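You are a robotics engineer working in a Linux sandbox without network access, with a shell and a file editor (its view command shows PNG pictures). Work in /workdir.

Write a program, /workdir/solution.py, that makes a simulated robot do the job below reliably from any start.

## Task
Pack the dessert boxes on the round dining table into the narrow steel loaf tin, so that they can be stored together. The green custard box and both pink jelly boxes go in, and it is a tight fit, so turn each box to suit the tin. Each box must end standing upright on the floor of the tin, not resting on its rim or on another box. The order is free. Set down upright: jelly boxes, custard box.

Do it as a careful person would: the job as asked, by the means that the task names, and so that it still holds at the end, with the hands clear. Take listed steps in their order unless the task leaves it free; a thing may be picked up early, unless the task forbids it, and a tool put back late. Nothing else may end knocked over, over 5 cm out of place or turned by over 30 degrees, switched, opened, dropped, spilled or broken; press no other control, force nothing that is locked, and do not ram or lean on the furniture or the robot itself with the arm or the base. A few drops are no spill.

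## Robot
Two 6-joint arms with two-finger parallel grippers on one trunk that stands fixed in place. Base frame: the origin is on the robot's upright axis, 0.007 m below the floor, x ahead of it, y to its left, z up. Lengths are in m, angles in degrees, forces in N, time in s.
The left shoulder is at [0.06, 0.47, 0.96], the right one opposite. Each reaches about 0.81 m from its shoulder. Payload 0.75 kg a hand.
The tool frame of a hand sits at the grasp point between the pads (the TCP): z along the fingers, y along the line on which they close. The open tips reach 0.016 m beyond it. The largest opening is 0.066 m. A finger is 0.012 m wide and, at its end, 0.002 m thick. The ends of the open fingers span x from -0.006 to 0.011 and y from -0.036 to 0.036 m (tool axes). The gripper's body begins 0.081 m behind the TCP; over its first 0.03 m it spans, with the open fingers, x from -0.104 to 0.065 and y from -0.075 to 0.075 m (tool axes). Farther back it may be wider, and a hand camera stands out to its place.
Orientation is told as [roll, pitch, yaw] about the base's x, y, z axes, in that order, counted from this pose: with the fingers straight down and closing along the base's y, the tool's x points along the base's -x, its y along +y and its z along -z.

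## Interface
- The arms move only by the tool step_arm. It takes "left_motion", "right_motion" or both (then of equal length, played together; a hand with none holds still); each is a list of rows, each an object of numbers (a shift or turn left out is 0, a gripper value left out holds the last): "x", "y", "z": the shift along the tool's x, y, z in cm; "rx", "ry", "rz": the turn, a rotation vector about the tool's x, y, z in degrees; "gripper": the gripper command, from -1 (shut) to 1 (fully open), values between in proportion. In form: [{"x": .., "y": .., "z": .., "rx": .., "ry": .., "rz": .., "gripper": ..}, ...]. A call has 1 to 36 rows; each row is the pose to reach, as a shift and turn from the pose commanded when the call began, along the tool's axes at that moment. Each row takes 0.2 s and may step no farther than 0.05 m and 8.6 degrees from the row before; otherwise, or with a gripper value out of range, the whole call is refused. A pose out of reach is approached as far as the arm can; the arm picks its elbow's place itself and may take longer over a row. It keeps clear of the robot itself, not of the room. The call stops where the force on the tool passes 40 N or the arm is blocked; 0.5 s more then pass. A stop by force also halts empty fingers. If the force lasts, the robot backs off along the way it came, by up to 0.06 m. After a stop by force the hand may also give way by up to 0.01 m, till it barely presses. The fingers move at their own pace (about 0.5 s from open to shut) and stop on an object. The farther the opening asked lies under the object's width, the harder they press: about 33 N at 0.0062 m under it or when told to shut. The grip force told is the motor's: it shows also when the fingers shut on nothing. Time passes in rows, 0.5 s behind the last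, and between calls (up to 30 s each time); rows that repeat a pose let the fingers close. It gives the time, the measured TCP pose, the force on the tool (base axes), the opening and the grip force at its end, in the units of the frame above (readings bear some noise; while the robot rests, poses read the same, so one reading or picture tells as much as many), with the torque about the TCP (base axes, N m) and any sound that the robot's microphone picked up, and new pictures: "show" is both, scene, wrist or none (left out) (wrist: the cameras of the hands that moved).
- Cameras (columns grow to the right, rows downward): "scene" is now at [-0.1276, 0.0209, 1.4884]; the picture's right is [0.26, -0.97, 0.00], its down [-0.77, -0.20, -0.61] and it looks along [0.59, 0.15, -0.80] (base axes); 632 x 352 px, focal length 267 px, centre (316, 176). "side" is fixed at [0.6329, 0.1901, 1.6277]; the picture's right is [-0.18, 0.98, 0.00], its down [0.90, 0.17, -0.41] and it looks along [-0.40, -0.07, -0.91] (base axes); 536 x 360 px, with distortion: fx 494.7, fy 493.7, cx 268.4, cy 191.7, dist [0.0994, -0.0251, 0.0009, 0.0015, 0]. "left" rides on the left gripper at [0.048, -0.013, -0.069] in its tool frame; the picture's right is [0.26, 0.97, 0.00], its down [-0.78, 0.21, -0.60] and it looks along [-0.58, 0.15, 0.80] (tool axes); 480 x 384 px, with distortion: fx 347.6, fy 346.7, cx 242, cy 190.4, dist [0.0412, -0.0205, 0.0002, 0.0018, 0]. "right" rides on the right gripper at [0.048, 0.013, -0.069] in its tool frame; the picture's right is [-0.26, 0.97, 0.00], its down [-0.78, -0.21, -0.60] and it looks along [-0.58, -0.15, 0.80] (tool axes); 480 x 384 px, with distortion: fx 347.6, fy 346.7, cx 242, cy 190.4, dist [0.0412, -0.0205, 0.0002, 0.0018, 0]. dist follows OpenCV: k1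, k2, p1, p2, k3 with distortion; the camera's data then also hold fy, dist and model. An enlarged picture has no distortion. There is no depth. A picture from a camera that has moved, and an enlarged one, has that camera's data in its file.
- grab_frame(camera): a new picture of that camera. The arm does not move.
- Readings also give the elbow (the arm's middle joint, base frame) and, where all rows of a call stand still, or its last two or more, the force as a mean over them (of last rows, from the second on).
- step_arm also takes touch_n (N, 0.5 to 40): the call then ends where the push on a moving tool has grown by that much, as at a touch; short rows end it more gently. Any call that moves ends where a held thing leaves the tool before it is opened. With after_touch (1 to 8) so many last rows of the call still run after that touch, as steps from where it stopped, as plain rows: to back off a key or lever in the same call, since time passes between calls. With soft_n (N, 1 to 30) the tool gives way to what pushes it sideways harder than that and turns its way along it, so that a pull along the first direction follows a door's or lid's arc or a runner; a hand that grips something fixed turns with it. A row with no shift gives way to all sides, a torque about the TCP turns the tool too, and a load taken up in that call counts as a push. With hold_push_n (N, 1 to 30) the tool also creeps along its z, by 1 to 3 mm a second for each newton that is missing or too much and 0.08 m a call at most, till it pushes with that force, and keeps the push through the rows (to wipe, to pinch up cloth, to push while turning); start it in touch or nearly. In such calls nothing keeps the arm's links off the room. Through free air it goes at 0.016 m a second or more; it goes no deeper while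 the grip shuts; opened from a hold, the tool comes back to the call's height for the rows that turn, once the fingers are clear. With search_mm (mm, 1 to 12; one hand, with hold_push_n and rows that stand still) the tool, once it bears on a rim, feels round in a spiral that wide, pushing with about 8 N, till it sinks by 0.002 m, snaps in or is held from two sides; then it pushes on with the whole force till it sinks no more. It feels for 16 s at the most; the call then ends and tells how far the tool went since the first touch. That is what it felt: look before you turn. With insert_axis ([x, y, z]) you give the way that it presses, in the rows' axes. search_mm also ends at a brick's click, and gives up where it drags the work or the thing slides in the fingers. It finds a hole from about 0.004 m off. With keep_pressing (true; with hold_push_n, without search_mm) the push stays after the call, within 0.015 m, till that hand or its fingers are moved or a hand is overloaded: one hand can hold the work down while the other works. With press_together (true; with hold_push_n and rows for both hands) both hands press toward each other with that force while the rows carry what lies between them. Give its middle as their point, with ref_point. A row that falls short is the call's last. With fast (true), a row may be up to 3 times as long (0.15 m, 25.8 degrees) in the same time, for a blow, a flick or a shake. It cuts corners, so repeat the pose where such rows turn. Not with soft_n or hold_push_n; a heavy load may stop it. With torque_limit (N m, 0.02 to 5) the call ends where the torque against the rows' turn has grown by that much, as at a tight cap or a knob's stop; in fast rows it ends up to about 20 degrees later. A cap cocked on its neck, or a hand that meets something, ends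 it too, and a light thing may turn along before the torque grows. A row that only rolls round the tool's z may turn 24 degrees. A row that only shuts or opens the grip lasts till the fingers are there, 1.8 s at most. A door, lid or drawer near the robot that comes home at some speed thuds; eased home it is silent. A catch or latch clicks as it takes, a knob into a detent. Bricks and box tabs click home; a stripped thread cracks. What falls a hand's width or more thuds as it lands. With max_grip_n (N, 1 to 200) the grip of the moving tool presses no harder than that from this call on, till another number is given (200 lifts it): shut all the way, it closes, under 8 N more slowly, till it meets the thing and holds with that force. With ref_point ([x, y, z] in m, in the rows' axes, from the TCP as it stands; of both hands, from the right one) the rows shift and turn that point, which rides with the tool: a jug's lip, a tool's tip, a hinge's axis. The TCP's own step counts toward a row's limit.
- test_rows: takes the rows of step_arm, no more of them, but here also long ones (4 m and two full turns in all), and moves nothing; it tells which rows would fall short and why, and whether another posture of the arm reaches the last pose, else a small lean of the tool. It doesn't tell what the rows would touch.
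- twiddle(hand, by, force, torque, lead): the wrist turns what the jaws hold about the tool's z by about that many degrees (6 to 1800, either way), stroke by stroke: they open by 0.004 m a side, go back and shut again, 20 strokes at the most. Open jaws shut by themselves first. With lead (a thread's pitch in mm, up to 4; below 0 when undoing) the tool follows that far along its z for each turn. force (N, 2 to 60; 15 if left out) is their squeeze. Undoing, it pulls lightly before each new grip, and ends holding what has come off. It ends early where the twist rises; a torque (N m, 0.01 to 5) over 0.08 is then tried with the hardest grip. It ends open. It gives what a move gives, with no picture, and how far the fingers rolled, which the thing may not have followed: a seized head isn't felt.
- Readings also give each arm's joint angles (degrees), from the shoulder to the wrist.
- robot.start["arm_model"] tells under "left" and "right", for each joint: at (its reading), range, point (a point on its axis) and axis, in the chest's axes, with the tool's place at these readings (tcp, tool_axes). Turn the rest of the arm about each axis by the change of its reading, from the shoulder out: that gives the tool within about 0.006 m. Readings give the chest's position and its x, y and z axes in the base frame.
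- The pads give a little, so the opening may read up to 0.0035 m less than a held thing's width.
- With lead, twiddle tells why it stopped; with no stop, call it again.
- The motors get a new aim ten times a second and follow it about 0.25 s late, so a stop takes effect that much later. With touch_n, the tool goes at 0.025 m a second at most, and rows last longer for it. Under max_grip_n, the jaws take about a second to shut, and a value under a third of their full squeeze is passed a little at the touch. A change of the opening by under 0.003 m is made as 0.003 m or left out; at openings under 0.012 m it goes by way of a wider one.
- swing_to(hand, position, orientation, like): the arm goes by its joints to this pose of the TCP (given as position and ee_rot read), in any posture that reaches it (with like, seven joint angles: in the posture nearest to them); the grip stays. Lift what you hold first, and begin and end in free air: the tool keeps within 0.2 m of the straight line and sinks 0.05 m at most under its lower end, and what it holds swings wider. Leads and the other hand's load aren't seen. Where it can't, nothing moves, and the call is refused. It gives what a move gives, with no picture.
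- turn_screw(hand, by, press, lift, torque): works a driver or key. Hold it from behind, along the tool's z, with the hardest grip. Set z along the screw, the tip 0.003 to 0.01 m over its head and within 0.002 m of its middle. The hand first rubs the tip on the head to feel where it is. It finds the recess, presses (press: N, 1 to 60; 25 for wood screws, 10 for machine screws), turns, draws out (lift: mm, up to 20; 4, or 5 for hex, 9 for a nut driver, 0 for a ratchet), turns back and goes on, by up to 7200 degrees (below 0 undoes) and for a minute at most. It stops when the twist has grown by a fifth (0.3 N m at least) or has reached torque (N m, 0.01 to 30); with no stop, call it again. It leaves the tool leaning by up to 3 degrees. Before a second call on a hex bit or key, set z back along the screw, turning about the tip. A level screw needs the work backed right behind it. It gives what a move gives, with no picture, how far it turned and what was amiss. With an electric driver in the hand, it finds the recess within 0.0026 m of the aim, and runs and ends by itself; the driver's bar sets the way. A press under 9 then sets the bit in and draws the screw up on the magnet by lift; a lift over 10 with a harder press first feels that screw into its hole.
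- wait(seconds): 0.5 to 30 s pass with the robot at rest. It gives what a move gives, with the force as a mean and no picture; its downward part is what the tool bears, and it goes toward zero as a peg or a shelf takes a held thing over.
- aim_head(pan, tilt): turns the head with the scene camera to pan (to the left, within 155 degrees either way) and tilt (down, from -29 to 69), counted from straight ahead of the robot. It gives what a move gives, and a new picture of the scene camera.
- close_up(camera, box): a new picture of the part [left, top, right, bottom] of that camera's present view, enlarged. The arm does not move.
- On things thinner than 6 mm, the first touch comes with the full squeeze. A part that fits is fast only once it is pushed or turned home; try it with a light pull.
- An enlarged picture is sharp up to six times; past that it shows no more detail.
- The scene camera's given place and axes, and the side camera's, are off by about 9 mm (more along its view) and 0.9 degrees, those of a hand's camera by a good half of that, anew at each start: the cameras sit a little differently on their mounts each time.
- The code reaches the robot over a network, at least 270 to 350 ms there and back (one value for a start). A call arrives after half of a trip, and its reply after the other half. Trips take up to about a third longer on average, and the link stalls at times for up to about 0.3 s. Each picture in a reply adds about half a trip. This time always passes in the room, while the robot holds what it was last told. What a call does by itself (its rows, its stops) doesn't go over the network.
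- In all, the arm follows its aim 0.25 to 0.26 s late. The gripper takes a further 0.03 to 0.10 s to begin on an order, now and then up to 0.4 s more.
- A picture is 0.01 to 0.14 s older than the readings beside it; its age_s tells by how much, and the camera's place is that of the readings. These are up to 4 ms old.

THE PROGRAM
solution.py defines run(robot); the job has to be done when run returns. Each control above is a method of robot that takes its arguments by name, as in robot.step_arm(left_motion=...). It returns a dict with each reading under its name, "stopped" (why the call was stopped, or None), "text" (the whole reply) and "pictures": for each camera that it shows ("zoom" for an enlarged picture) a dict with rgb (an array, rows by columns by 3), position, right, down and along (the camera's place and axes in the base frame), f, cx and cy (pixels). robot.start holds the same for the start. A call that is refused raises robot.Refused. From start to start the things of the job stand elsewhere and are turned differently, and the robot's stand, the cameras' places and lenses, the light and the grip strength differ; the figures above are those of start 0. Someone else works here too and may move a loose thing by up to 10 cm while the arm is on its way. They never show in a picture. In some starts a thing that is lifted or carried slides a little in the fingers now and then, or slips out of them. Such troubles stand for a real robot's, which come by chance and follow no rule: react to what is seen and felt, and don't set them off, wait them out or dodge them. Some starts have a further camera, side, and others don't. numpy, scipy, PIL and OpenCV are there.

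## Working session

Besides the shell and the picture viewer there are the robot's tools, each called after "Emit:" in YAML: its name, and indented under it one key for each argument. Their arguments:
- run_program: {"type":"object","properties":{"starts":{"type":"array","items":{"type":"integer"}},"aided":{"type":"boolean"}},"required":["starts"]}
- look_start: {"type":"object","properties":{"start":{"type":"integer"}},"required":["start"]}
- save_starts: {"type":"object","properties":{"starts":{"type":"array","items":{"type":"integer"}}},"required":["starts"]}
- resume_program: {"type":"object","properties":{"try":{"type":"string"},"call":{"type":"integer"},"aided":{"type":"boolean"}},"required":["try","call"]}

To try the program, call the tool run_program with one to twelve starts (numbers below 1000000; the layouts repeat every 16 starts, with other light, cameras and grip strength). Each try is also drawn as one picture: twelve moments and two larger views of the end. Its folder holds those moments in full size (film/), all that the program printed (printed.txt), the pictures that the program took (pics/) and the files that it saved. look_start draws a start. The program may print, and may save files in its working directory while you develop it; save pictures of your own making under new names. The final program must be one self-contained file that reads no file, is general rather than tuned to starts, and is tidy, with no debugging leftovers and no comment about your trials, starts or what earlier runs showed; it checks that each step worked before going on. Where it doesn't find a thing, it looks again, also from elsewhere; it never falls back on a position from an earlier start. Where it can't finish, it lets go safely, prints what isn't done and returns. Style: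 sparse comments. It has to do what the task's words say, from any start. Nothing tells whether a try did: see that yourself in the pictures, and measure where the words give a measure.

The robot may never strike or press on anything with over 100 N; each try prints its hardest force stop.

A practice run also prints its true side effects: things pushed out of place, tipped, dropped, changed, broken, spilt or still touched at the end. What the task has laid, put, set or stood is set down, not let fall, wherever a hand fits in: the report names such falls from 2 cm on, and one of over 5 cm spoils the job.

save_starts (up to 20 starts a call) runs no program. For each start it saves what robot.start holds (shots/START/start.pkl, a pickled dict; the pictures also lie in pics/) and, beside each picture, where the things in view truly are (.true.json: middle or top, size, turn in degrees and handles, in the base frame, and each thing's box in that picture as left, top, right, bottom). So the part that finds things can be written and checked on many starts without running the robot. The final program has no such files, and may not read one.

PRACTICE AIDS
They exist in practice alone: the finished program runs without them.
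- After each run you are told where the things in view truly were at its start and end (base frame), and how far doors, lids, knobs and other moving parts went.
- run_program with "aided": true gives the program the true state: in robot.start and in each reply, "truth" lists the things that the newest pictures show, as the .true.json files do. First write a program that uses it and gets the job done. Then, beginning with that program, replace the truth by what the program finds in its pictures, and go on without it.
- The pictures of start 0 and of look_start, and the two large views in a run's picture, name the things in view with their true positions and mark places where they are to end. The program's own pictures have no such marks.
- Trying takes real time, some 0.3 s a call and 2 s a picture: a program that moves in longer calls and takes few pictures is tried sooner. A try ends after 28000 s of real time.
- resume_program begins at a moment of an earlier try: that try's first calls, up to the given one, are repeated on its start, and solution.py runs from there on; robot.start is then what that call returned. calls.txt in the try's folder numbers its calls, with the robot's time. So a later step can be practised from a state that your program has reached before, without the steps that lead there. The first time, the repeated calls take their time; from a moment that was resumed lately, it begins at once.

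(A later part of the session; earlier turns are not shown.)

```bash
cd /workdir && cat src/task.py src/devwrap.py build.sh
```

```text
# ---------------------------------------------------------------- planning

def hold_for(size, flip, tilt, depth):
    """The tool's pose on a box: fingers on its broad faces, leaning about the line on which they close."""
    return pose(turn(UP * flip) @ FINGERS_DOWN @ turn([0, -tilt, 0]), [0, 0, size[2] / 2 - depth])


class Planner:
    """Chooses the arm, the hold and the place for a box."""

    GRIPS = list(itertools.product((0, 180), range(-70, 36, 5), (0.018, 0.003)))
    ROBOT_STAND = pose(position=[-0.15, 0, 0.82]), (0.6, 1.4, 0.19)

    def __init__(self, table, arms):
        self.table, self.arms = table, arms

    def slot(self, box, end):
        """A box's place in the tin: across one end (+1 or -1), or lengthwise between the others (0)."""
        table = self.table
        along = end * (TIN_FLOOR[0] / 2 - box.size[1] / 2 - 0.012)
        if end == 0:
            spans = [table.footprint(other)[:, 0] for other in table.boxes if other is not box and table.in_tin(other)]
            low = max([span.max() for span in spans if span.mean() < 0], default=-0.06)
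            high = min([span.min() for span in spans if span.mean() > 0], default=0.06)
            along = (low + high) / 2
        return table.tin @ pose(turn(UP * 90 * abs(end)), [along, 0, (box.size[2] - TIN_SIZE[2]) / 2 + TIN_FLOOR[2]])

    def is_free(self, box, frame, margin):
        others = [other.block() for other in self.table.boxes if other is not box]
        return clearance(apply(frame, lattice(box.size, 0.015)), others) > margin

    def costs(self, box, frame, watched=False):
        """How awkward each workable (arm, grip) is for a box standing at frame."""
        result = {}
        obstacles = self.table.obstacles(box) + [self.ROBOT_STAND]
        lift = UP * (0.092 if box.kind == 'jelly' else 0.115)
        opening = round(box.size[1] + 0.014, 3)
        for arm, grip in itertools.product(self.arms, self.GRIPS):
            tool = frame @ hold_for(box.size, *grip)
            reading = arm.reading_for(tool)
            ease = min(arm.ease(reading), arm.ease(shifted(reading, lift)))
            if ease < 0.004:
                continue
            room = clearance(apply(tool, hand_points(opening)), obstacles)
            if room < 0.003:
                continue
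            cost = (((grip[1] + 5) / (30 if grip[1] < 0 else 20)) ** 2 + (max(0.03 - ease, 0) / 0.011) ** 2
                    + abs(arm.joints(reading)[0][5]) / 200 + 100 * max(0.012 - room, 0) + 150 * (0.018 - grip[2]))
            if watched:
                foot = apply(shifted(frame, lift), lattice(box.size * [1, 1, 0], 0.015) - UP * box.size[2] * 0.4)
                cost += 5 * (hidden(foot, self.table.camera.eye, hand_blocks(shifted(tool, lift), opening)).mean() > 0.9)
            result[arm, grip] = cost
        return result

    def transfers(self, source, picks, targets):
        """All ways (cost, arm, grip, end, frame) from a source to one of the targets."""
        return [(cost + places[key] + apart(source, frame)[1] / 90 + 3 * apart(source, frame)[0], *key, end, frame)
                for end, frame, places in targets for key, cost in picks.items() if key in places]

    def resting_places(self, box):
        table = self.table
        for x, y in itertools.product(np.arange(0.26, 0.51, 0.04), np.arange(-0.2, 0.21, 0.04)):
            if table.is_bare(np.array([x, y]), 0.05):
                for yaw in (0, 45, -45, 90, -90):
                    frame = pose(turn(UP * (heading(box.frame) + yaw)), [x, y, table.height + box.size[2] / 2])
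                    if clearance(apply(frame, lattice(box.size, 0.015)), table.obstacles(box)) > 0.03:
                        yield frame

    def plan(self, box):
        """The best way into the tin; where that is too awkward, to a spot from which it is easier."""
        targets = []
        for end in (1, -1) if box.kind == 'jelly' else (0,):
            if self.is_free(box, self.slot(box, end), 0.003):
                for flip in (0, 180):
                    frame = self.slot(box, end) @ pose(turn(UP * flip))
                    targets.append((end, frame, self.costs(box, frame, watched=True)))
        picks = self.costs(box, box.frame)
        ways = self.transfers(box.frame, picks, targets)
        if picks and targets and min((way[0] for way in ways), default=np.inf) > 8:
            for frame in self.resting_places(box):
                costs = self.costs(box, frame)
                onward = min((way[0] for way in self.transfers(frame, costs, targets)), default=np.inf)
                if onward < 8:
                    ways += [(way[0] + onward + 3, *way[1:])
                             for way in self.transfers(box.frame, picks, [(None, frame, costs)])]
        return min(ways, key=lambda way: way[0], default=None)


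# ---------------------------------------------------------------- handling

def overhead(arm, table, tool):
    """The pose, raised till the whole hand is above everything on the table."""
    lowest = apply(tool, hand_points(MAX_OPENING))[:, 2].min() + arm.bias[2]
    return arm.within_reach(shifted(tool, UP * max(table.height + 0.175 - lowest, 0)))


def park(arm, table, outward=0.0):
    home = pose(FINGERS_DOWN, arm.shoulder + [0.22, arm.sign * outward, 0.1])
    arm.move(overhead(arm, table, arm.pose), home, pace=0.04)
    if arm.width < MAX_OPENING - 0.001:
        arm.set_opening(MAX_OPENING)


class Transfer:
    """Takes one box to its slot in the tin (end as in Planner.slot) or to a spot on the table (end None)."""

    GRIP_FORCE = 15

    def __init__(self, planner, box, arm, grip, end, target):
        self.planner, self.table, self.box, self.arm = planner, planner.table, box, arm
        self.grip, self.end, self.target = grip, end, target
        self.outline = BoxOutline(box.kind)
        self.source = box.frame
        self.in_hand = None

    def run(self):
        try:
            self.grasp()
            self.carry()
            self.line_up()
            self.set_down()
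        except Setback:
            self.give_back()
            raise
        finally:
            self.withdraw()

    def reading_for(self, frame):
        """The arm's reading at which the held box is at frame."""
        return self.arm.reading_for(frame @ inverse(self.in_hand))

    def held_frame(self):
        return self.arm.seen_pose @ self.in_hand

    def cover(self):
        return hand_blocks(self.arm.seen_pose, self.arm.width)

    def track(self, view, expected, spread, steps):
        """The box in a hand picture, near where it is expected."""
        arm = self.arm
        starts = [shifted(expected, step) for step in steps]
        return best_fit(view, self.outline, expected, spread, starts, pivot=arm.pose[:3, 3], search=0.006, reach=0.005,
                        blocks=hand_blocks(arm.pose, arm.width + 0.003, fingers_only=True))

    def sight(self):
        """Looks at the box from above and returns its pose in the arm's frame."""
        arm, box = self.arm, self.box
        flip, tilt, _ = self.grip
        seen = box.frame @ hold_for(box.size, flip, min(tilt, 5), -0.02) @ pose(position=[0.042, 0, -0.062])
        while clearance(apply(seen, hand_points(MAX_OPENING)), self.table.obstacles()) < 0.03:
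            seen = shifted(seen, UP * 0.01)
        lookout = arm.within_reach(arm.reading_for(seen))
        arm.move(overhead(arm, self.table, lookout), lookout, pace=0.035, opening=MAX_OPENING)
        view = arm.look()
        arm.calibrate(view)
        expected = shifted(box.frame, -arm.bias[:3])
        top = apply(expected, UP * box.size[2] / 2)
        spread = [0.03, 0.03, 0.015, 3, 3, 4]
        starts = [shifted(expected, UP * rise) for rise in (-0.025, -0.012, 0, 0.012, 0.025)]
        starts += [wrap_patch(view, box.kind, patch, expected, spread) for patch in patches(view, box.kind, 5, 600)[:2]]
        fit = best_fit(view, self.outline, expected, spread, starts, pivot=top, search=0.03, reach=0.008,
                       blocks=hand_blocks(arm.pose, arm.width, fingers_only=True))
        debug('sight', difference(fit.frame, expected), fit.support, fit.seen)
        if fit.support < 0.7 or np.linalg.norm(apply(fit.frame, UP * box.size[2] / 2) - top) > 0.05:
            raise Setback(f'the {box.kind} box is not where it was')
        return fit.frame

    def grasp(self):
        arm, box = self.arm, self.box
        hold = hold_for(box.size, *self.grip)
        frame = self.sight()
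        narrow = round(box.size[1] + 0.014, 3)
        roomy = clearance(apply(box.frame @ hold, hand_points(MAX_OPENING)), self.table.obstacles(box)) > 0.01
        clear = self.grip[2] + 0.03
        for rise, within in ((clear + 0.005, 0.004), (clear, 0.002), (0.0, 0.0015)):
            for _ in range(3):
                arm.settle(shifted(frame @ hold, UP * rise), within)
                view = arm.look()
                fit = self.track(view, frame, [0.004, 0.004, 0.003, 1, 1, 1.5], [UP * 0, UP * 0.004, UP * -0.004])
                debug('approach', rise, difference(fit.frame @ hold, frame @ hold), fit.support, fit.seen)
                if fit.support < 0.55:
                    raise Setback(f'the {box.kind} box is not between the fingers')
                frame = fit.frame
                if apart(shifted(frame @ hold, UP * rise), arm.pose)[0] < 2 * within:
                    break
            if not roomy and arm.width > narrow + 0.003:
                arm.set_opening(narrow)
        in_hand = inverse(arm.pose) @ frame
        arm.bias = difference(box.frame @ inverse(in_hand), arm.pose)
        debug('bias', arm.bias)
        self.in_hand = in_hand
        arm.set_opening(0, max_grip_n=self.GRIP_FORCE)
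        self.check_hold()

    def holding(self):
        return self.in_hand is not None and -0.005 < self.arm.width - self.box.size[1] < 0.006

    def check_hold(self):
        """Makes sure that the box is in the fingers, and sees how it sits there."""
        arm = self.arm
        view = arm.look()
        expected = arm.pose @ self.in_hand
        fit = self.track(view, expected, [0.003, 0.003, 0.006, 2, 2, 2], [UP * -drop for drop in (0, 0.005, 0.01, 0.017)])
        debug('hold', difference(fit.frame, expected), fit.support, fit.seen, arm.width)
        if fit.support > 0.6:
            self.in_hand = inverse(arm.pose) @ fit.frame
        else:
            arm.play([arm.command])
        if not self.holding():
            raise Setback(f'the {self.box.kind} box is not in the fingers')
        self.box.frame = self.held_frame()

    def retarget(self):
        """Follows the tin where it has been moved."""
        if self.end is not None:
            ends = [end for end in {self.end, -self.end}
                    if self.planner.is_free(self.box, self.planner.slot(self.box, end), 0.002)]
            options = [(end, self.planner.slot(self.box, end) @ pose(turn(UP * flip))) for end in ends for flip in (0, 180)]
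        else:
            room = clearance(apply(self.target, lattice(self.box.size, 0.015)), self.table.obstacles(self.box))
            options = [(None, self.target)] if room > 0.015 else []
        options = [(end, frame) for end, frame in options if self.arm.ease(self.reading_for(self.above(frame))) > 0.001]
        if not options:
            raise Setback(f'the place for the {self.box.kind} box is taken or out of reach')
        self.end, self.target = min(options, key=lambda option: np.dot(apart(option[1], self.target), [1, 0.002]))

    def above(self, frame):
        """The pose from which the box is lowered to frame: just over whatever stands around it."""
        points = apply(frame, lattice(self.box.size, 0.015))
        tops = [apply(block[0], corners(block[1]))[:, 2].max() for block in self.table.obstacles(self.box)
                if clearance(points, [block]) < 0.025]
        return shifted(frame, UP * (max(tops, default=self.table.height + 0.01) + 0.018 - points[:, 2].min()))

    def route(self, goal):
        """Lifts the box till its way is clear, and carries it to the goal."""
        arm, start = self.arm, self.held_frame()
        points = np.vstack([apply(self.in_hand, lattice(self.box.size, 0.015)), hand_points(round(arm.width, 3))])
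        for level in np.arange(max(start[2, 3], goal[2, 3]), self.table.height + 0.24, 0.005).tolist() or [start[2, 3]]:
            ends = [self.reading_for(shifted(frame, UP * (level - frame[2, 3]))) for frame in (start, goal)]
            swept = np.vstack([apply(nudged(tool, arm.bias), points) for tool in arm.path(*ends, 0.015, 8)])
            if level - self.box.size[2] / 2 > self.table.height + 0.08 \
                    and clearance(swept, self.table.obstacles(self.box)) > 0.02:
                break
        if ends[0][2, 3] > arm.pose[2, 3] + 0.004:
            arm.settle(arm.within_reach(ends[0], 0.002), 0.005)
            self.check_hold()
        raised = [self.reading_for(shifted(frame, UP * (level - frame[2, 3]))) for frame in (self.held_frame(), goal)]
        arm.move(*(arm.within_reach(tool, 0.002) for tool in raised), pace=0.025)
        arm.settle(self.reading_for(goal), 0.003)

    def carry(self):
        self.table.survey(self.cover(), self.box)
        self.retarget()
        self.route(self.above(self.target))

    def line_up(self):
        """Steers the box over its slot, watching both with the head camera."""
        arm, table, box = self.arm, self.table, self.box
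        for attempt in range(6):
            self.check_hold()
            view = table.zoom((table.tin[:3, 3] + box.frame[:3, 3]) / 2, 0.135)
            rim = table.fit_tin(view, table.tin, self.cover() + [other.block(0.003) for other in table.boxes], 0.006)
            debug('rim', difference(rim.frame, table.tin), rim.support, rim.seen)
            if self.end is not None and (rim.support < 0.8 or apart(rim.frame, table.tin)[0] > 0.003):
                before = self.target
                table.survey(self.cover(), box)
                self.retarget()
                if np.dot(apart(before, self.target), [1, 0.001]) > 0.012:
                    self.route(self.above(self.target))
                    continue
            expected = self.held_frame()
            starts = [shifted(expected, [x, y, 0]) for x, y in itertools.product((0, -0.012, 0.012), repeat=2)]
            fit = best_fit(view, self.outline, expected, [0.008, 0.008, 0.0012, 1.3, 1.3, 1.0], starts,
                           pivot=arm.seen_pose[:3, 3], blocks=self.cover() + table.obstacles(box), search=0.01, reach=0.004)
            debug('held', difference(fit.frame, expected), fit.support, fit.seen, 'off', difference(fit.frame, self.above(self.target)))
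            if fit.support < 0.6:
                continue
            arm.bias = difference(fit.frame @ inverse(self.in_hand), arm.pose)
            miss = difference(self.above(self.target), fit.frame)
            if np.linalg.norm(miss[:2]) < 0.002 + 0.0005 * attempt and np.linalg.norm(miss[3:]) < 1.5 + 0.5 * attempt:
                return
            arm.settle(self.reading_for(self.above(self.target)))
        raise Setback(f'the {box.kind} box could not be lined up with its place')

    def set_down(self):
        """Lowers the box till it stands, and only then opens the fingers."""
        arm = self.arm

        def height():
            return self.held_frame()[2, 3] - self.target[2, 3]

        for stop in (0.04, 0.012):
            for rise in np.linspace(height(), stop, max(int(np.ceil((height() - stop) / 0.012)), 0) + 1)[1:]:
                for _ in range(2):
                    arm.move(self.reading_for(shifted(self.target, UP * rise)), pace=0.008)
                    debug('lower', rise, difference(self.held_frame(), shifted(self.target, UP * rise)), arm.force[2])
                    if height() < rise + 0.006:
                        break
                else:
                    raise Setback(f'the {self.box.kind} box meets something on its way down')
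            self.check_hold()
        trail = [(arm.command, height())]
        while len(trail) < 4 or trail[-4][1] - trail[-1][1] > 0.0025:
            if height() < -0.02:
                raise Setback(f'the {self.box.kind} box finds no ground')
            arm.play([shifted(arm.command, UP * -0.0025)] * 2)
            trail.append((arm.command, height()))
        debug('touch', *(level for _, level in trail), difference(self.held_frame(), self.target))
        arm.play([shifted(trail[-4][0], UP * 0.003)])
        if height() > 0.007:
            self.check_hold()
            if height() > 0.009:
                raise Setback(f'the {self.box.kind} box does not get down to the floor')
        self.release()

    def release(self):
        self.in_hand = None
        self.arm.set_opening(self.box.size[1] + 0.014)
        self.box.frame = self.target

    def give_back(self):
        """Stands a box that is still in the fingers on the table again."""
        arm, box, table = self.arm, self.box, self.table
        for _ in range(2):
            try:
                arm.play([arm.command])
                if not self.holding():
                    return
                box.frame = self.held_frame()
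                if apart(box.frame, self.source)[0] < 0.008:
                    break
                vacant = clearance(apply(self.source, lattice(box.size, 0.015)), table.obstacles(box)) > 0.008
                spots = [self.source] if vacant else self.planner.resting_places(box)
                self.target = max(spots, key=lambda spot: arm.ease(self.reading_for(spot)), default=self.source)
                self.route(self.above(self.target))
                self.set_down()
                return
            except Setback as setback:
                print(f'Putting the box back: {setback}')
        self.target = self.source
        self.release()

    def withdraw(self):
        arm = self.arm
        if arm.seen_pose[2, 3] < self.table.height + self.box.size[2] + 0.03:
            top = arm.within_reach(shifted(arm.pose, UP * 0.06), 0.002)
            arm.move(nudged(arm.pose, 0.25 * difference(top, arm.pose)), pace=0.008)
            debug('up', difference(arm.pose, top))
            arm.move(top, pace=0.015)
        park(arm, self.table)


# ---------------------------------------------------------------- the job

def still_to_pack(table):
    """The upright boxes that have to be moved, jelly boxes first."""
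    waiting = [box for box in table.boxes if table.stands(box) and not table.in_tin(box)]
    if waiting:
        waiting += [box for box in table.boxes if box.kind == 'jelly' and table.in_tin(box)
                    and np.abs(table.footprint(box)[:, 0]).min() < SIZES['custard'][0] / 2 + 0.005]
    return sorted(waiting, key=lambda box: (box.kind != 'jelly', not table.in_tin(box)))


def next_transfer(planner):
    for _, boxes in itertools.groupby(still_to_pack(planner.table), key=lambda box: box.kind):
        plans = [(plan, box) for box in boxes for plan in [planner.plan(box)] if plan]
        if plans:
            plan, box = min(plans, key=lambda entry: entry[0][0])
            debug('PLAN', box.kind, plan[0], plan[1].side, *plan[2], plan[3], plan[4])
            return Transfer(planner, box, *plan[1:])
    return None


def run(robot):
    table = Table(robot)
    arms = [Arm(robot, side) for side in ('left', 'right')]
    planner = Planner(table, arms)
    viewpoints = [(0, 52, 0.0), (12, 46, 0.1), (-12, 58, 0.1), (0, 52, 0.05)]
    fruitless, aimed = 0, None
    for remaining in reversed(range(16)):
        try:
            if aimed != viewpoints[fruitless]:
                pan, tilt, outward = viewpoints[fruitless]
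                for arm in arms:
                    park(arm, table, outward)
                table.aim(pan, tilt)
                aimed = viewpoints[fruitless]
            fruitless += 1
            table.survey()
            if sum(map(table.in_tin, table.boxes)) == sum(Table.COUNTS.values()):
                print('All three boxes stand in the tin.')
                return
            transfer = next_transfer(planner) if remaining else None
            if transfer:
                fruitless -= 1
                transfer.run()
        except Setback as setback:
            print(f'Looking again: {setback}')
        for arm, other in zip(arms, arms[::-1]):
            if not arm.bias[3:].any():
                arm.bias[:3] = other.bias[:3]
        if fruitless == len(viewpoints):
            break
    for kind, count in Table.COUNTS.items():
        packed = sum(table.in_tin(box) for box in table.boxes if box.kind == kind)
        if packed < count:
            print(f'Not done: {count - packed} {kind} box(es) not standing in the tin.')


import pickle as _pickle, time as _time
_LOG=[]
import builtins as _b
_DBG=open('dbg.txt','w')
def print(*a):
    _b.print(*a,file=_DBG,flush=True)
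    if str(a[0])[:1] not in ' P': _b.print(*a)
def NOTE(*a): _LOG.append(('note',a,None))
class _Proxy:
    def __init__(s,r): s._r=r; s.start=r.start; s.Refused=r.Refused; _LOG.append(('start',{},r.start))
    def __getattr__(s,n):
        f=getattr(s._r,n)
        def g(**kw):
            r=f(**kw); _LOG.append((n,kw,r))
            extra=[l for l in r['text'].split('\n') if 'sound' in l or 'heard' in l or 'stopped' in l]
            if extra: print('!!',sum(x[0] not in ('note','start') for x in _LOG),extra)
            return r
        return g
_run=run
def run(robot):
    t=_time.process_time()
    try: _run(_Proxy(robot))
    finally:
        _pickle.dump(_LOG,open('log.pkl','wb'))
        print('cpu',round(_time.process_time()-t))
def debug(*a):
    def f(x):
        if isinstance(x,np.ndarray):
            if x.shape==(4,4): return '<%.0f %.0f %.0f y%.1f>'%(*(x[:3,3]*1000),heading(x))
            if x.shape==(6,): return '[%.1f %.1f %.1f|%.1f %.1f %.1f]'%(*(x[:3]*1000),*x[3:])
        return '%.3g'%x if isinstance(x,(float,np.floating)) else str(x)
    NOTE(*a); print(' #%d'%sum(x[0] not in ('note','start') for x in _LOG),*map(f,a))
#!/bin/bash
# ./build.sh dev -> solution.py with logging; ./build.sh final -> clean file
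cd /workdir; cat src/core.py src/vision.py src/arm.py src/table.py src/task.py > all.py
(cat all.py; echo; echo "def debug(*a): pass") > lib.py
if [ "$1" = final ]; then grep -v '^ *debug(' all.py > solution.py; else cat all.py src/devwrap.py > solution.py; fi
python3 -m py_compile solution.py && wc -l solution.py
```

```bash
cd /workdir && cat logs.py mont.py; ls runs | tail -5; ls runs/005_start0; for s in 0 15; do echo == $s; cat runs/005_start$s/dbg.txt | grep -v lower; done
```

```text
import pickle,numpy as np,cv2
def pics(run):
    L=pickle.load(open(f'runs/{run}/log.pkl','rb')); note=None; out=[]; last=None
    for i,(n,k,r) in enumerate(L):
        if n=='note': note=k; continue
        if 'left_position' in r: last=r
        for cam,p in (r.get('pictures') or {}).items():
            out.append(dict(i=i,call=n,cam=cam,p=p,note=note,truth=r.get('truth'),r=last,kw=k))
        note=None
    return out
def sheet(ims,cols,path,h=None,labels=None):
    if h: ims=[cv2.resize(i,(int(i.shape[1]*h/i.shape[0]),h),interpolation=cv2.INTER_AREA) for i in ims]
    W=max(i.shape[1] for i in ims);H=max(i.shape[0] for i in ims)
    M=np.zeros((H*((len(ims)+cols-1)//cols),W*cols,3),np.uint8)
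    for k,i in enumerate(ims):
        i=np.ascontiguousarray(i).copy()
        if labels: cv2.putText(i,str(labels[k]),(3,12),0,0.42,(255,255,0),1)
        M[k//cols*H:k//cols*H+i.shape[0],k%cols*W:k%cols*W+i.shape[1]]=i
    cv2.imwrite(path,M[...,::-1])
def draw(fit,frame=None):
    v=fit.view; m=np.ascontiguousarray((255*(np.clip(v.rgb,0,255)/255)**.7).astype(np.uint8))
    from lib import hidden
    for ends,_,st in fit.outline.edges(fit.frame if frame is None else frame,v.eye):
        P=np.linspace(ends[0],ends[1],14)
        for q,h in zip(v.project(P),hidden(P,v.eye,fit.blocks)):
            if np.abs(q).max()<3000: cv2.circle(m,tuple(int(t) for t in np.round(q)),1,(0,80,255) if h else (255,255,0),-1)
    return m
def truth_of(T):
    from lib import pose,turn,UP
    out={'jelly':[],'custard':[],'tin':[]}
    for t in T:
        if t['name']=='loaf tin':
            if 'top' not in t: continue
            t=dict(t,centre=np.array(t['top'])+[0,0,0.031])
        k={'jelly powder box':'jelly','custard powder box':'custard','loaf tin':'tin'}.get(t['name'])
        if k: out[k].append(pose(turn(UP*(t['yaw']+(90 if k=='tin' else 0))),t['centre']))
    return out
def tool(r,s):
    from lib import pose,Rotation,FINGERS_DOWN
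    return pose(Rotation.from_euler('xyz',r[s+'_ee_rot'],degrees=True).as_matrix()@FINGERS_DOWN,r[s+'_position'])
MM=np.array([1e3,1e3,1e3,1,1,1])
np.set_printoptions(precision=1,suppress=True,linewidth=170)
import sys
from PIL import Image, ImageDraw
out,cols=sys.argv[1],int(sys.argv[2]); fs=sys.argv[3:]
ims=[Image.open(f).convert('RGB') for f in fs]
W=max(i.width for i in ims);H=max(i.height for i in ims)
M=Image.new('RGB',(W*cols,H*((len(ims)+cols-1)//cols)))
for k,i in enumerate(ims):
    ImageDraw.Draw(i).text((2,2),fs[k].split('/')[-1],fill=(255,255,0)); M.paste(i,(k%cols*W,k//cols*H))
M.save(out); print(M.size)
004_start8
004_start9
005_start0
005_start1
005_start15
calls.txt
dbg.txt
film
film.png
log.pkl
pics
printed.txt
solution.py
== 0
 #5 tin <380 133 798 y97.4> 1 8
 #6 box custard <501 209 828 y96.8> 0.948 0.786
 #7 box jelly <402 358 807 y-172.6> 0.904 0.482
 #8 box jelly <458 -80 809 y7.3> 0.958 0.332
 #8 PLAN jelly 1.81 left 180 0 0.018 1 <371 205 812 y-172.6>
 #10 sight [12.7 8.3 -5.5|-0.1 -1.2 1.9] 0.985 7
 #12 approach 0.053 [-1.5 -1.0 -1.1|-0.0 -0.0 0.0] 1 2.92
 #14 approach 0.048 [0.1 0.2 -0.1|0.0 -0.1 -0.0] 1 2.92
 #16 approach 0 [-1.5 0.5 0.5|-0.1 0.0 -0.0] 0.999 4.67
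 #16 bias [-9.3 -8.1 6.1|0.2 1.3 -1.9]
 #18 hold [1.4 -0.1 1.8|0.7 -0.1 0.1] 0.998 5.04 0.0272
 #20 tin <380 133 798 y97.4> 1 8
 #21 box custard <501 209 828 y96.8> 0.952 0.768
 #22 box jelly <458 -80 809 y7.3> 0.959 0.377
 #24 hold [0.5 0.4 -0.3|0.5 -0.6 -0.0] 0.982 5.12 0.0272
 #27 hold [-0.2 0.1 -0.1|0.1 0.2 0.4] 0.98 5.08 0.0272
 #28 rim [-1.0 -0.0 0.0|-0.0 -0.0 0.4] 0.993 7.17
 #28 held [3.9 3.5 0.1|0.5 0.3 0.1] 0.789 5.29 off [4.5 4.1 1.3|1.0 0.3 0.9]
 #31 hold [-0.0 -0.0 0.0|-0.0 0.1 0.0] 0.998 5.08 0.0272
 #32 rim [-1.0 0.0 0.0|-0.0 -0.0 0.4] 0.994 7.08
 #32 held [0.5 0.4 -0.0|-0.1 -0.0 0.2] 0.77 5.5 off [-1.0 0.8 -0.5|0.1 0.3 0.3]
 #37 hold [0.0 0.1 0.0|0.0 -0.1 -0.1] 0.981 5.08 0.0272
 #41 hold [0.2 -0.4 0.1|-0.7 -0.3 0.0] 0.965 5.08 0.0272
 #49 touch 0.0121 0.00902 0.00632 0.00392 0.00222 -0.000478 -0.000878 -0.00118 -0.00138 [1.4 -1.9 -1.4|-1.1 -0.6 0.0]
 #52 up [0.6 -0.4 -44.3|0.0 0.0 0.0]
 #57 tin <380 133 798 y97.4> 1 8
 #58 box custard <501 209 828 y96.8> 0.947 0.795
 #59 box jelly <458 -80 809 y7.3> 0.959 0.407
 #60 box jelly <368 203 812 y-173.4> 0.815 0.281
 #60 PLAN jelly 6.67 right 0 5 0.018 None <300 -40 808 y7.3>
 #62 sight [2.5 -0.3 -2.9|-0.7 -0.3 -3.1] 1 7
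 #65 approach 0.053 [-1.2 4.1 -0.5|0.1 -0.0 -0.4] 1 2.92
 #68 approach 0.048 [0.6 -0.4 -0.6|-1.3 0.0 0.1] 1 4.29
 #73 approach 0 [0.0 0.6 0.2|-1.4 -0.9 -0.1] 0.998 5.75
 #73 bias [-6.6 -8.7 9.9|3.3 1.3 3.5]
 #75 hold [-3.3 0.1 -3.1|1.8 1.3 -0.1] 0.938 4.12 0.0272
 #77 tin <380 133 798 y97.4> 1 8
 #78 box custard <501 209 828 y96.8> 0.945 0.806
 #79 box jelly <369 203 811 y-173.4> 0.829 0.544
 #82 hold [0.5 -0.5 -0.5|-0.0 -0.3 0.6] 0.781 5.04 0.0272
 #87 hold [2.2 -3.4 -1.2|-3.9 -1.7 -0.2] 0.971 5.33 0.0272
 #88 rim [-0.2 0.1 0.0|-0.0 -0.0 -0.1] 1 5.33
 #88 held [-4.8 0.7 -0.2|0.7 -1.2 -0.6] 0.736 4.71 off [-2.7 -2.6 -2.4|-3.2 -3.1 -1.1]
 #91 hold [0.2 -0.2 -0.3|0.0 -1.1 0.4] 0.965 5.38 0.0272
 #92 rim [-0.1 0.1 0.0|-0.0 -0.0 -0.1] 1 5.42
 #92 held [1.4 0.1 -0.1|-0.6 -0.1 -1.0] 0.894 4.62 off [0.9 -0.3 -0.4|-0.5 -1.2 -0.6]
 #93 hold [0.0 0.0 -0.0|-0.0 -0.0 0.1] 0.97 5.38 0.0272
 #96 hold [-0.0 0.0 -0.0|0.0 0.0 -0.1] 0.975 5.38 0.0272
 #106 touch 0.0121 0.00996 0.00547 0.00417 0.00277 0.00197 0.00126 -0.000245 -0.00145 -0.00175 -0.00206 [0.2 4.7 -2.1|1.2 -0.1 -0.1]
 #109 up [-1.2 -3.6 -50.9|-1.3 0.7 -0.1]
 #114 tin <380 133 798 y97.4> 1 8
 #115 box custard <502 209 828 y96.7> 0.961 0.755
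 #116 box jelly <300 -37 809 y-172.5> 0.954 0.597
 #117 box jelly <370 203 810 y-173.4> 0.846 0.767
 #117 PLAN jelly 2.05 left 180 0 0.018 -1 <390 60 812 y-172.6>
 #119 sight [-1.5 -0.6 -3.0|-1.7 -0.4 2.1] 0.975 7
 #121 approach 0.053 [-1.3 -0.5 1.4|0.2 0.0 0.1] 1 2.92
 #123 approach 0.048 [1.3 0.6 -1.0|0.3 0.6 0.1] 0.987 3.75
 #126 approach 0 [-0.4 1.5 -0.3|0.2 -0.5 -0.1] 0.996 5
 #126 bias [-2.8 -6.2 9.0|1.0 0.3 -2.2]
 #128 hold [2.7 -0.7 2.2|1.0 -1.1 0.2] 0.994 4.96 0.0272
 #130 tin <377 133 798 y97.5> 0.691 6.25
 #131 box custard <502 209 828 y96.8> 0.726 0.885
 #132 box jelly <370 203 810 y-173.4> 0.5 0.923
 #135 hold [0.1 -0.1 0.1|-0.4 0.7 0.1] 0.999 4.96 0.0272
 #138 hold [0.1 -0.0 -0.1|0.2 -0.9 -0.3] 0.955 4.92 0.0272
 #139 rim [2.1 0.1 0.0|0.0 -0.0 -0.5] 0.999 7.54
 #139 held [-1.8 0.9 0.3|-0.6 1.4 0.2] 0.995 4.5 off [-2.1 1.8 -0.0|-0.6 0.7 0.1]
 #144 hold [0.0 0.0 -0.0|-0.0 -0.1 0.1] 0.959 4.92 0.0272
 #145 rim [2.2 0.1 0.0|0.0 -0.0 -0.5] 0.998 7.54
 #145 held [-0.0 0.3 0.3|-0.1 0.1 0.2] 0.995 4.5 off [-0.6 0.9 -0.0|-0.1 0.2 0.3]
 #150 hold [0.1 -0.0 0.1|-0.3 0.8 0.2] 0.959 5 0.0272
 #154 hold [0.1 -0.2 -0.1|-0.5 -0.1 -0.0] 0.949 5.04 0.0272
 #160 touch 0.0118 0.00966 0.00666 0.00386 0.00256 0.00236 0.00176 [1.2 -0.3 1.8|-0.6 -0.3 0.2]
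 #163 up [0.6 -0.5 -46.5|0.5 0.1 -0.0]
 #168 tin <380 133 798 y97.4> 1 8
 #169 box custard <502 209 828 y96.8> 0.957 0.729
 #170 box jelly <377 208 801 y-171.2> 0.705 90.9
 #171 box jelly <385 62 813 y-172.6> 1 0.0694
 #171 PLAN custard 0.84 left 180 -5 0.018 0 <380 134 832 y97.4>
 #173 sight [9.9 1.4 3.5|-0.5 -1.7 2.3] 0.932 7
 #175 approach 0.053 [-2.6 0.4 -1.1|0.4 0.0 -0.0] 1 2.88
 #179 approach 0.048 [-0.1 -0.2 0.1|0.2 -0.0 -0.0] 1 2.88
 #182 approach 0 [-1.7 1.6 -0.0|-0.6 0.7 0.1] 1 2.33
 #182 bias [-8.1 -8.3 7.2|0.4 1.0 -2.3]
 #184 hold [-0.9 0.8 -0.3|-0.3 2.1 -0.0] 0.972 2.38 0.0472
 #186 tin <380 133 798 y97.4> 0.981 8
 #187 box jelly <374 217 809 y163.6> 0.44 0.019
 #188 box jelly <384 61 814 y-172.6> 1 0.135
 #191 hold [-0.6 0.2 0.1|0.1 0.5 -0.0] 0.979 2.38 0.0472
 #195 hold [-0.0 -0.0 0.0|-0.0 0.0 -0.1] 0.985 2.33 0.0472
 #196 rim [0.3 0.1 0.0|0.0 0.0 -0.1] 1 6.58
 #196 held [6.8 3.3 -0.2|0.9 -0.4 1.1] 0.988 4.96 off [6.6 3.9 -0.2|0.5 -0.9 1.1]
 #201 hold [-0.0 -0.0 -0.1|-0.0 0.1 -0.0] 0.969 2.38 0.0472
 #202 rim [0.2 0.1 0.0|0.0 0.0 -0.1] 1 6.58
 #202 held [0.1 0.7 -0.4|0.3 -0.2 0.6] 0.984 5 off [-0.0 -0.5 -2.9|0.4 0.1 0.5]
 #209 hold [0.1 0.1 0.0|0.1 -0.1 0.0] 0.985 2.38 0.0472
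 #213 hold [0.0 -0.1 -0.1|-0.2 0.1 -0.1] 0.99 2.33 0.0472
 #220 touch 0.0117 0.00936 0.00756 0.00456 0.00166 -0.000238 -0.000442 -0.000445 [0.5 -1.0 -0.4|-0.4 -0.0 -0.1]
 #223 up [1.5 -1.1 -43.7|0.3 0.0 0.2]
 #228 tin <381 133 798 y97.4> 0.944 8
 #229 box custard <379 134 829 y97.3> 0.958 0.595
 #230 box jelly <370 216 809 y170.7> 0.537 0.0793
 #231 box jelly <384 61 815 y-172.6> 1 0.232
All three boxes stand in the tin.
cpu 73
== 15
 #5 tin <439 -50 794 y97.3> 1 8
 #6 box custard <557 25 828 y97.2> 1 0.611
 #7 box jelly <517 -265 807 y-173.2> 0.993 0.716
 #8 box jelly <462 176 802 y8.7> 0.728 0.395
 #8 PLAN jelly 1.72 right 180 0 0.018 -1 <448 -123 808 y-172.7>
 #10 sight [-4.3 2.9 -6.1|-2.8 0.1 0.3] 1 7
 #12 approach 0.053 [-0.9 3.0 0.0|0.2 -0.3 -0.2] 0.973 4.04
 #15 approach 0.048 [-0.2 0.4 0.1|0.1 -0.2 0.1] 0.973 5.38
 #17 approach 0 [-1.1 2.9 0.3|0.3 0.3 0.1] 1 5.75
 #22 approach 0 [2.0 -1.1 -1.5|-2.1 -1.5 0.8] 0.965 7
 #25 approach 0 [-0.5 0.1 0.7|-1.2 -0.8 -0.1] 0.973 6.17
 #25 bias [5.0 -9.4 6.4|5.4 2.5 -1.0]
 #27 hold [2.7 -2.5 0.5|-0.3 -0.0 -1.5] 0.875 6.08 0.0272
 #29 tin <439 -50 794 y97.3> 1 8
 #30 box custard <557 25 828 y97.1> 1 0.618
 #31 box jelly <463 176 801 y8.6> 0.729 0.48
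 #33 hold [-1.5 1.2 -5.9|-0.3 3.8 0.3] 0.992 5.88 0.0272
 #37 hold [-1.6 1.2 -5.6|0.9 2.5 0.7] 1 4.62 0.0272
 #38 rim [-0.6 -0.3 0.0|-0.0 -0.0 -0.3] 0.997 6.88
 #38 held [-2.0 -1.6 -0.3|-3.0 -0.0 1.1] 0.979 6 off [-5.1 2.1 -6.8|-1.8 2.7 1.7]
 #41 hold [-0.1 0.1 0.0|0.1 0.1 0.1] 1 4.58 0.0272
 #42 rim [-0.5 -0.2 0.0|-0.0 -0.0 -0.3] 1 6.88
 #42 held [0.3 -0.5 -0.2|-0.4 -0.1 0.1] 0.983 5.79 off [0.1 -0.4 -1.1|-0.4 0.1 0.2]
 #47 hold [0.1 -0.1 -0.0|-0.1 -0.0 -0.1] 1 4.62 0.0272
 #51 hold [-0.1 -0.0 0.3|-0.2 1.0 -0.1] 0.929 4.88 0.0272
 #58 touch 0.0127 0.0102 0.00708 0.00509 0.00229 0.00179 0.0012 0.00111 [0.3 1.9 1.1|0.2 0.7 0.2]
 #61 up [-0.8 -1.1 -47.9|-0.6 0.4 0.0]
 #66 tin <439 -50 794 y97.3> 0.985 8
 #67 box custard <557 25 829 y97.2> 1 0.6
 #68 box jelly <447 -124 810 y-173.4> 0.995 0.496
 #69 box jelly <464 176 800 y8.7> 0.73 0.498
 #69 PLAN jelly 4.69 left 0 0 0.018 1 <429 22 808 y7.3>
 #71 sight [-3.0 -8.7 7.7|-0.9 -0.3 -1.2] 0.997 7
 #74 approach 0.053 [0.4 1.7 -1.3|1.2 0.3 0.1] 1 3.75
 #77 approach 0.048 [0.2 0.3 -1.1|1.1 0.1 -0.2] 1 2.92
 #81 approach 0 [-1.1 -0.1 1.9|-1.9 0.5 0.5] 0.756 6.38
 #81 bias [6.9 -3.0 -1.3|0.5 -0.7 0.7]
 #83 hold [0.2 0.3 -0.2|-0.8 -0.3 -0.0] 0.748 5.33 0.0272
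 #85 tin <439 -50 794 y97.3> 0.985 8
 #86 box custard <557 25 829 y97.1> 1 0.629
 #87 box jelly <448 -124 809 y6.6> 0.994 0.542
 #90 hold [0.4 3.6 -0.5|5.4 -0.1 1.5] 0.891 4.17 0.0272
 #93 hold [-0.1 1.3 0.2|2.8 0.5 1.0] 0.909 4.83 0.0272
 #94 rim [-0.6 -0.0 0.0|-0.0 -0.0 0.4] 1 6.88
 #94 held [-0.2 3.9 -0.1|0.5 -0.1 -2.4] 0.883 3.75 off [-0.0 5.0 -0.1|3.8 0.4 -1.3]
 #97 hold [-0.1 0.1 -0.2|0.1 0.6 -0.5] 0.926 4.88 0.0272
 #98 rim [-0.6 -0.1 0.0|-0.0 -0.0 0.3] 1 6.92
 #98 held [0.6 -1.0 -0.0|0.7 -0.0 -0.6] 0.801 3.58 off [-0.2 -0.8 -0.7|0.9 0.7 -1.5]
 #104 hold [0.0 0.3 -0.1|-0.1 -0.1 -1.0] 0.878 4.92 0.0272
 #108 hold [0.0 2.2 0.3|2.4 0.0 -1.3] 0.849 5.25 0.0272
 #116 touch 0.0123 0.00891 0.0038 0.0021 -0.000497 -0.0037 -0.00379 -0.00479 -0.00519 [1.9 1.2 -5.2|2.1 -0.2 -1.0]
 #119 up [1.1 -1.2 -41.0|-0.5 -0.5 -0.1]
 #124 tin <439 -50 794 y97.7> 0.986 8
 #125 box custard <557 25 828 y97.2> 1 0.615
 #126 box jelly <447 -124 810 y-173.2> 0.994 0.505
 #127 box jelly <423 22 808 y-172.7> 0.994 1.21
 #127 PLAN custard 5.22 left 0 -45 0.018 0 <439 -51 828 y97.7>
 #129 sight [8.4 2.3 -3.9|0.2 -0.0 0.9] 1 4
 #131 approach 0.053 [-0.5 0.3 -1.2|0.1 -0.0 0.1] 1 4
 #134 approach 0.048 [0.2 0.2 -0.0|-0.0 -0.1 0.0] 1 4
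 #137 approach 0 [-0.1 -0.0 -0.1|-0.1 -0.0 -0.1] 1 1.75
 #137 bias [-0.7 -3.3 3.8|-0.1 0.2 -0.9]
 #139 hold [-1.0 -0.5 -0.6|-0.4 -0.2 0.0] 0.904 1.75 0.0472
 #141 tin <438 -50 794 y97.6> 0.967 8
 #142 box jelly <447 -123 809 y-173.1> 0.988 0.514
 #143 box jelly <424 21 808 y-172.6> 0.999 2.25
 #148 hold [0.2 -1.3 -4.8|-3.6 -0.7 0.3] 0.875 2.04 0.0472
 #151 hold [0.1 -0.2 0.0|-0.6 -0.1 0.2] 0.894 2.04 0.0472
 #152 rim [-3.5 -0.9 0.0|0.0 -0.0 -0.9] 1 6.17
 #154 tin <436 -51 794 y97.3> 0.978 6.83
 #155 box jelly <448 -124 808 y6.7> 0.938 0.409
 #156 box jelly <424 21 808 y-172.5> 0.996 2.71
 #156 held [3.8 1.9 -0.7|-0.3 -0.2 -1.1] 0.809 5.88 off [5.0 3.4 -0.6|-0.4 -0.3 -0.3]
 #161 hold [0.1 -0.1 0.1|-0.3 -0.1 0.1] 0.909 2.04 0.0472
 #162 rim [-1.1 -0.3 -0.0|-0.0 -0.0 -0.3] 1 6
 #162 held [0.3 -0.5 -0.6|-0.2 0.1 -0.6] 0.771 6.08 off [-0.9 0.4 -0.3|-0.1 0.1 -0.6]
 #169 hold [-0.0 -0.1 -0.1|-0.1 0.0 -0.1] 0.889 2.08 0.0472
 #173 hold [-0.0 -0.1 0.0|-0.0 0.1 0.0] 0.875 2.04 0.0472
 #178 touch 0.00947 0.00784 0.00386 0.00376 0.00344 0.00323 [0.4 -0.3 3.2|-0.3 0.2 0.0]
 #181 up [0.7 -1.5 -39.1|-0.5 -0.2 0.2]
 #186 tin <439 -50 794 y97.8> 0.92 8
 #187 box custard <435 -51 830 y98.4> 0.806 0.466
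 #188 box jelly <447 -124 809 y7.1> 0.912 0.534
 #189 box jelly <424 21 808 y-172.3> 0.999 2.98
All three boxes stand in the tin.
cpu 43
```

```bash
cd /workdir && ls runs/005_start0/pics | tr '\n' ' '; sed -n 165,172p runs/005_start0/calls.txt | cut -c1-200
```

```text
000_left.json 000_left.png 000_right.json 000_right.png 000_scene.json 000_scene.png 000_side.json 000_side.png 004_scene.json 004_scene.png 005_zoom.json 005_zoom.png 006_zoom.json 006_zoom.png 007_zoom.json 007_zoom.png 008_zoom.json 008_zoom.png 009_zoom.json 009_zoom.png 012_left.json 012_left.png 014_left.json 014_left.png 016_left.json 016_left.png 019_left.json 019_left.png 022_left.json 022_left.png 023_zoom.json 023_zoom.png 024_zoom.json 024_zoom.png 025_zoom.json 025_zoom.png 026_zoom.json 026_zoom.png 029_left.json 029_left.png 032_left.json 032_left.png 033_zoom.json 033_zoom.png 037_left.json 037_left.png 038_zoom.json 038_zoom.png 044_left.json 044_left.png 049_left.json 049_left.png 068_zoom.json 068_zoom.png 069_zoom.json 069_zoom.png 070_zoom.json 070_zoom.png 071_zoom.json 071_zoom.png 072_zoom.json 072_zoom.png 075_right.json 075_right.png 078_right.json 078_right.png 082_right.json 082_right.png 088_right.json 088_right.png 090_right.json 090_right.png 091_zoom.json 091_zoom.png 092_zoom.json 092_zoom.png 094_zoom.json 094_zoom.png 095_zoom.json 095_zoom.png 099_right.json 099_right.png 105_right.json 105_right.png 106_zoom.json 106_zoom.png 109_right.json 109_right.png 110_zoom.json 110_zoom.png 111_right.json 111_right.png 115_right.json 115_right.png 135_zoom.json 135_zoom.png 136_zoom.json 136_zoom.png 137_zoom.json 137_zoom.png 138_zoom.json 138_zoom.png 139_zoom.json 139_zoom.png 142_left.json 142_left.png 144_left.json 144_left.png 146_left.json 146_left.png 149_left.json 149_left.png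 152_left.json 152_left.png 153_zoom.json 153_zoom.png 154_zoom.json 154_zoom.png 155_zoom.json 155_zoom.png 156_zoom.json 156_zoom.png 160_left.json 160_left.png 163_left.json 163_left.png 164_zoom.json 164_zoom.png 170_left.json 170_left.png 171_zoom.json 171_zoom.png 176_left.json 176_left.png 181_left.json 181_left.png 195_zoom.json 195_zoom.png 196_zoom.json 196_zoom.png 197_zoom.json 197_zoom.png 198_zoom.json 198_zoom.png 199_zoom.json 199_zoom.png 202_left.json 202_left.png 204_left.json 204_left.png 208_left.json 208_left.png 211_left.json 211_left.png 213_left.json 213_left.png 214_zoom.json 214_zoom.png 216_zoom.json 216_zoom.png 217_zoom.json 217_zoom.png 218_zoom.json 218_zoom.png 221_left.json 221_left.png 226_left.json 226_left.png 227_zoom.json 227_zoom.png 232_left.json 232_left.png 233_zoom.json 233_zoom.png 241_left.json 241_left.png 245_left.json 245_left.png 260_zoom.json 260_zoom.png 261_zoom.json 261_zoom.png 262_zoom.json 262_zoom.png 263_zoom.json 263_zoom.png 264_zoom.json 264_zoom.png 165 254.0 s step_arm
166 255.2 s step_arm
167 255.6 s close_up
168 256.5 s close_up
169 257.0 s close_up
170 258.1 s close_up
171 260.8 s close_up
172 265.7 s step_arm
```

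View /workdir/runs/005_start0/film.png

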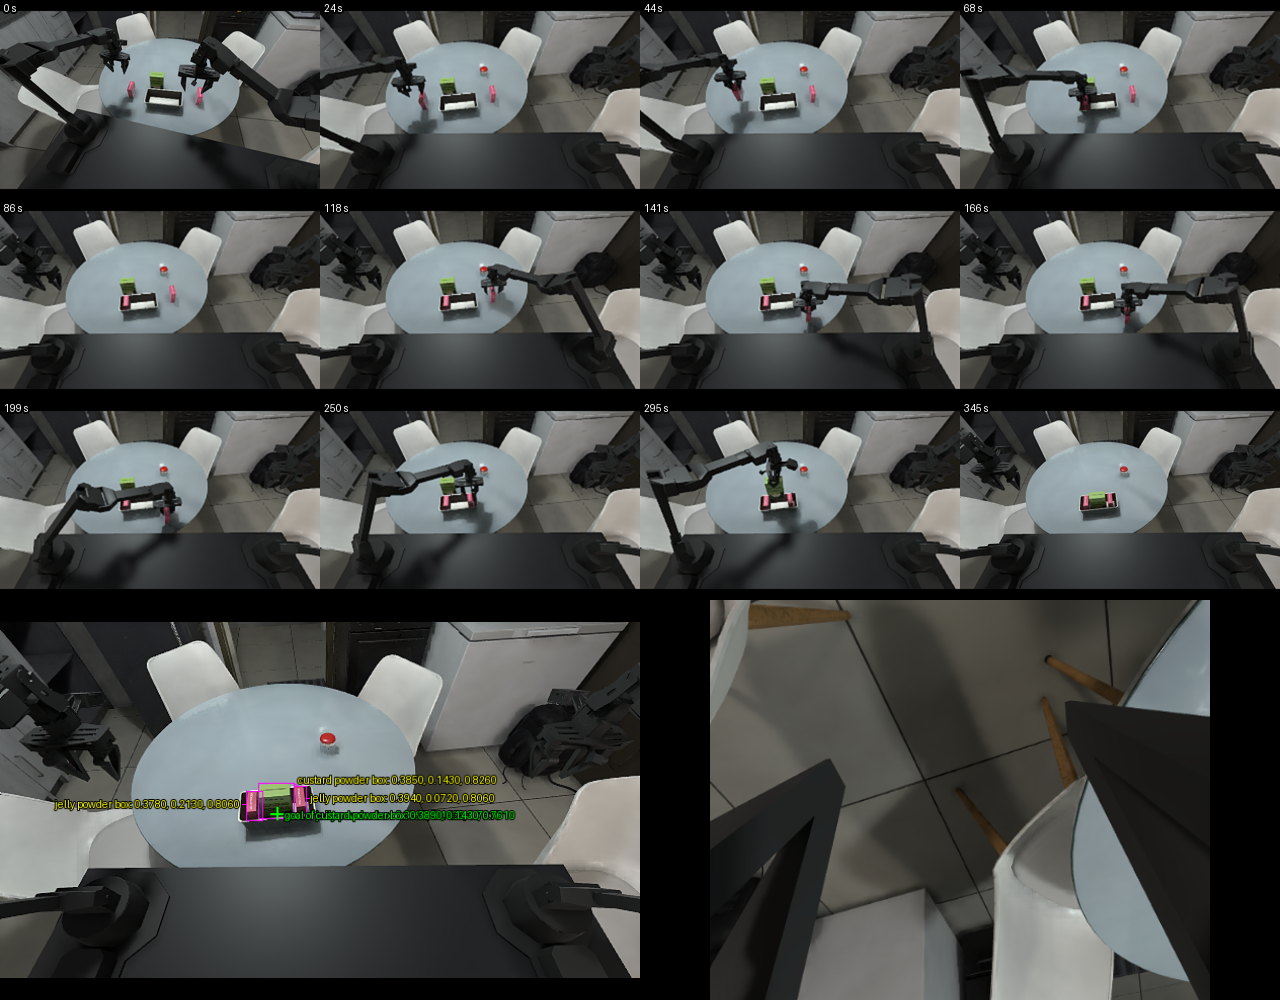

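```bash
cd /workdir && P=runs/005_start0/pics; python3 mont.py /tmp/a.png 2 $P/139_zoom.png $P/198_zoom.png $P/217_zoom.png $P/263_zoom.png $P/154_zoom.png runs/005_start15/pics/009_zoom.png
```

```text
(1264, 1056)
```

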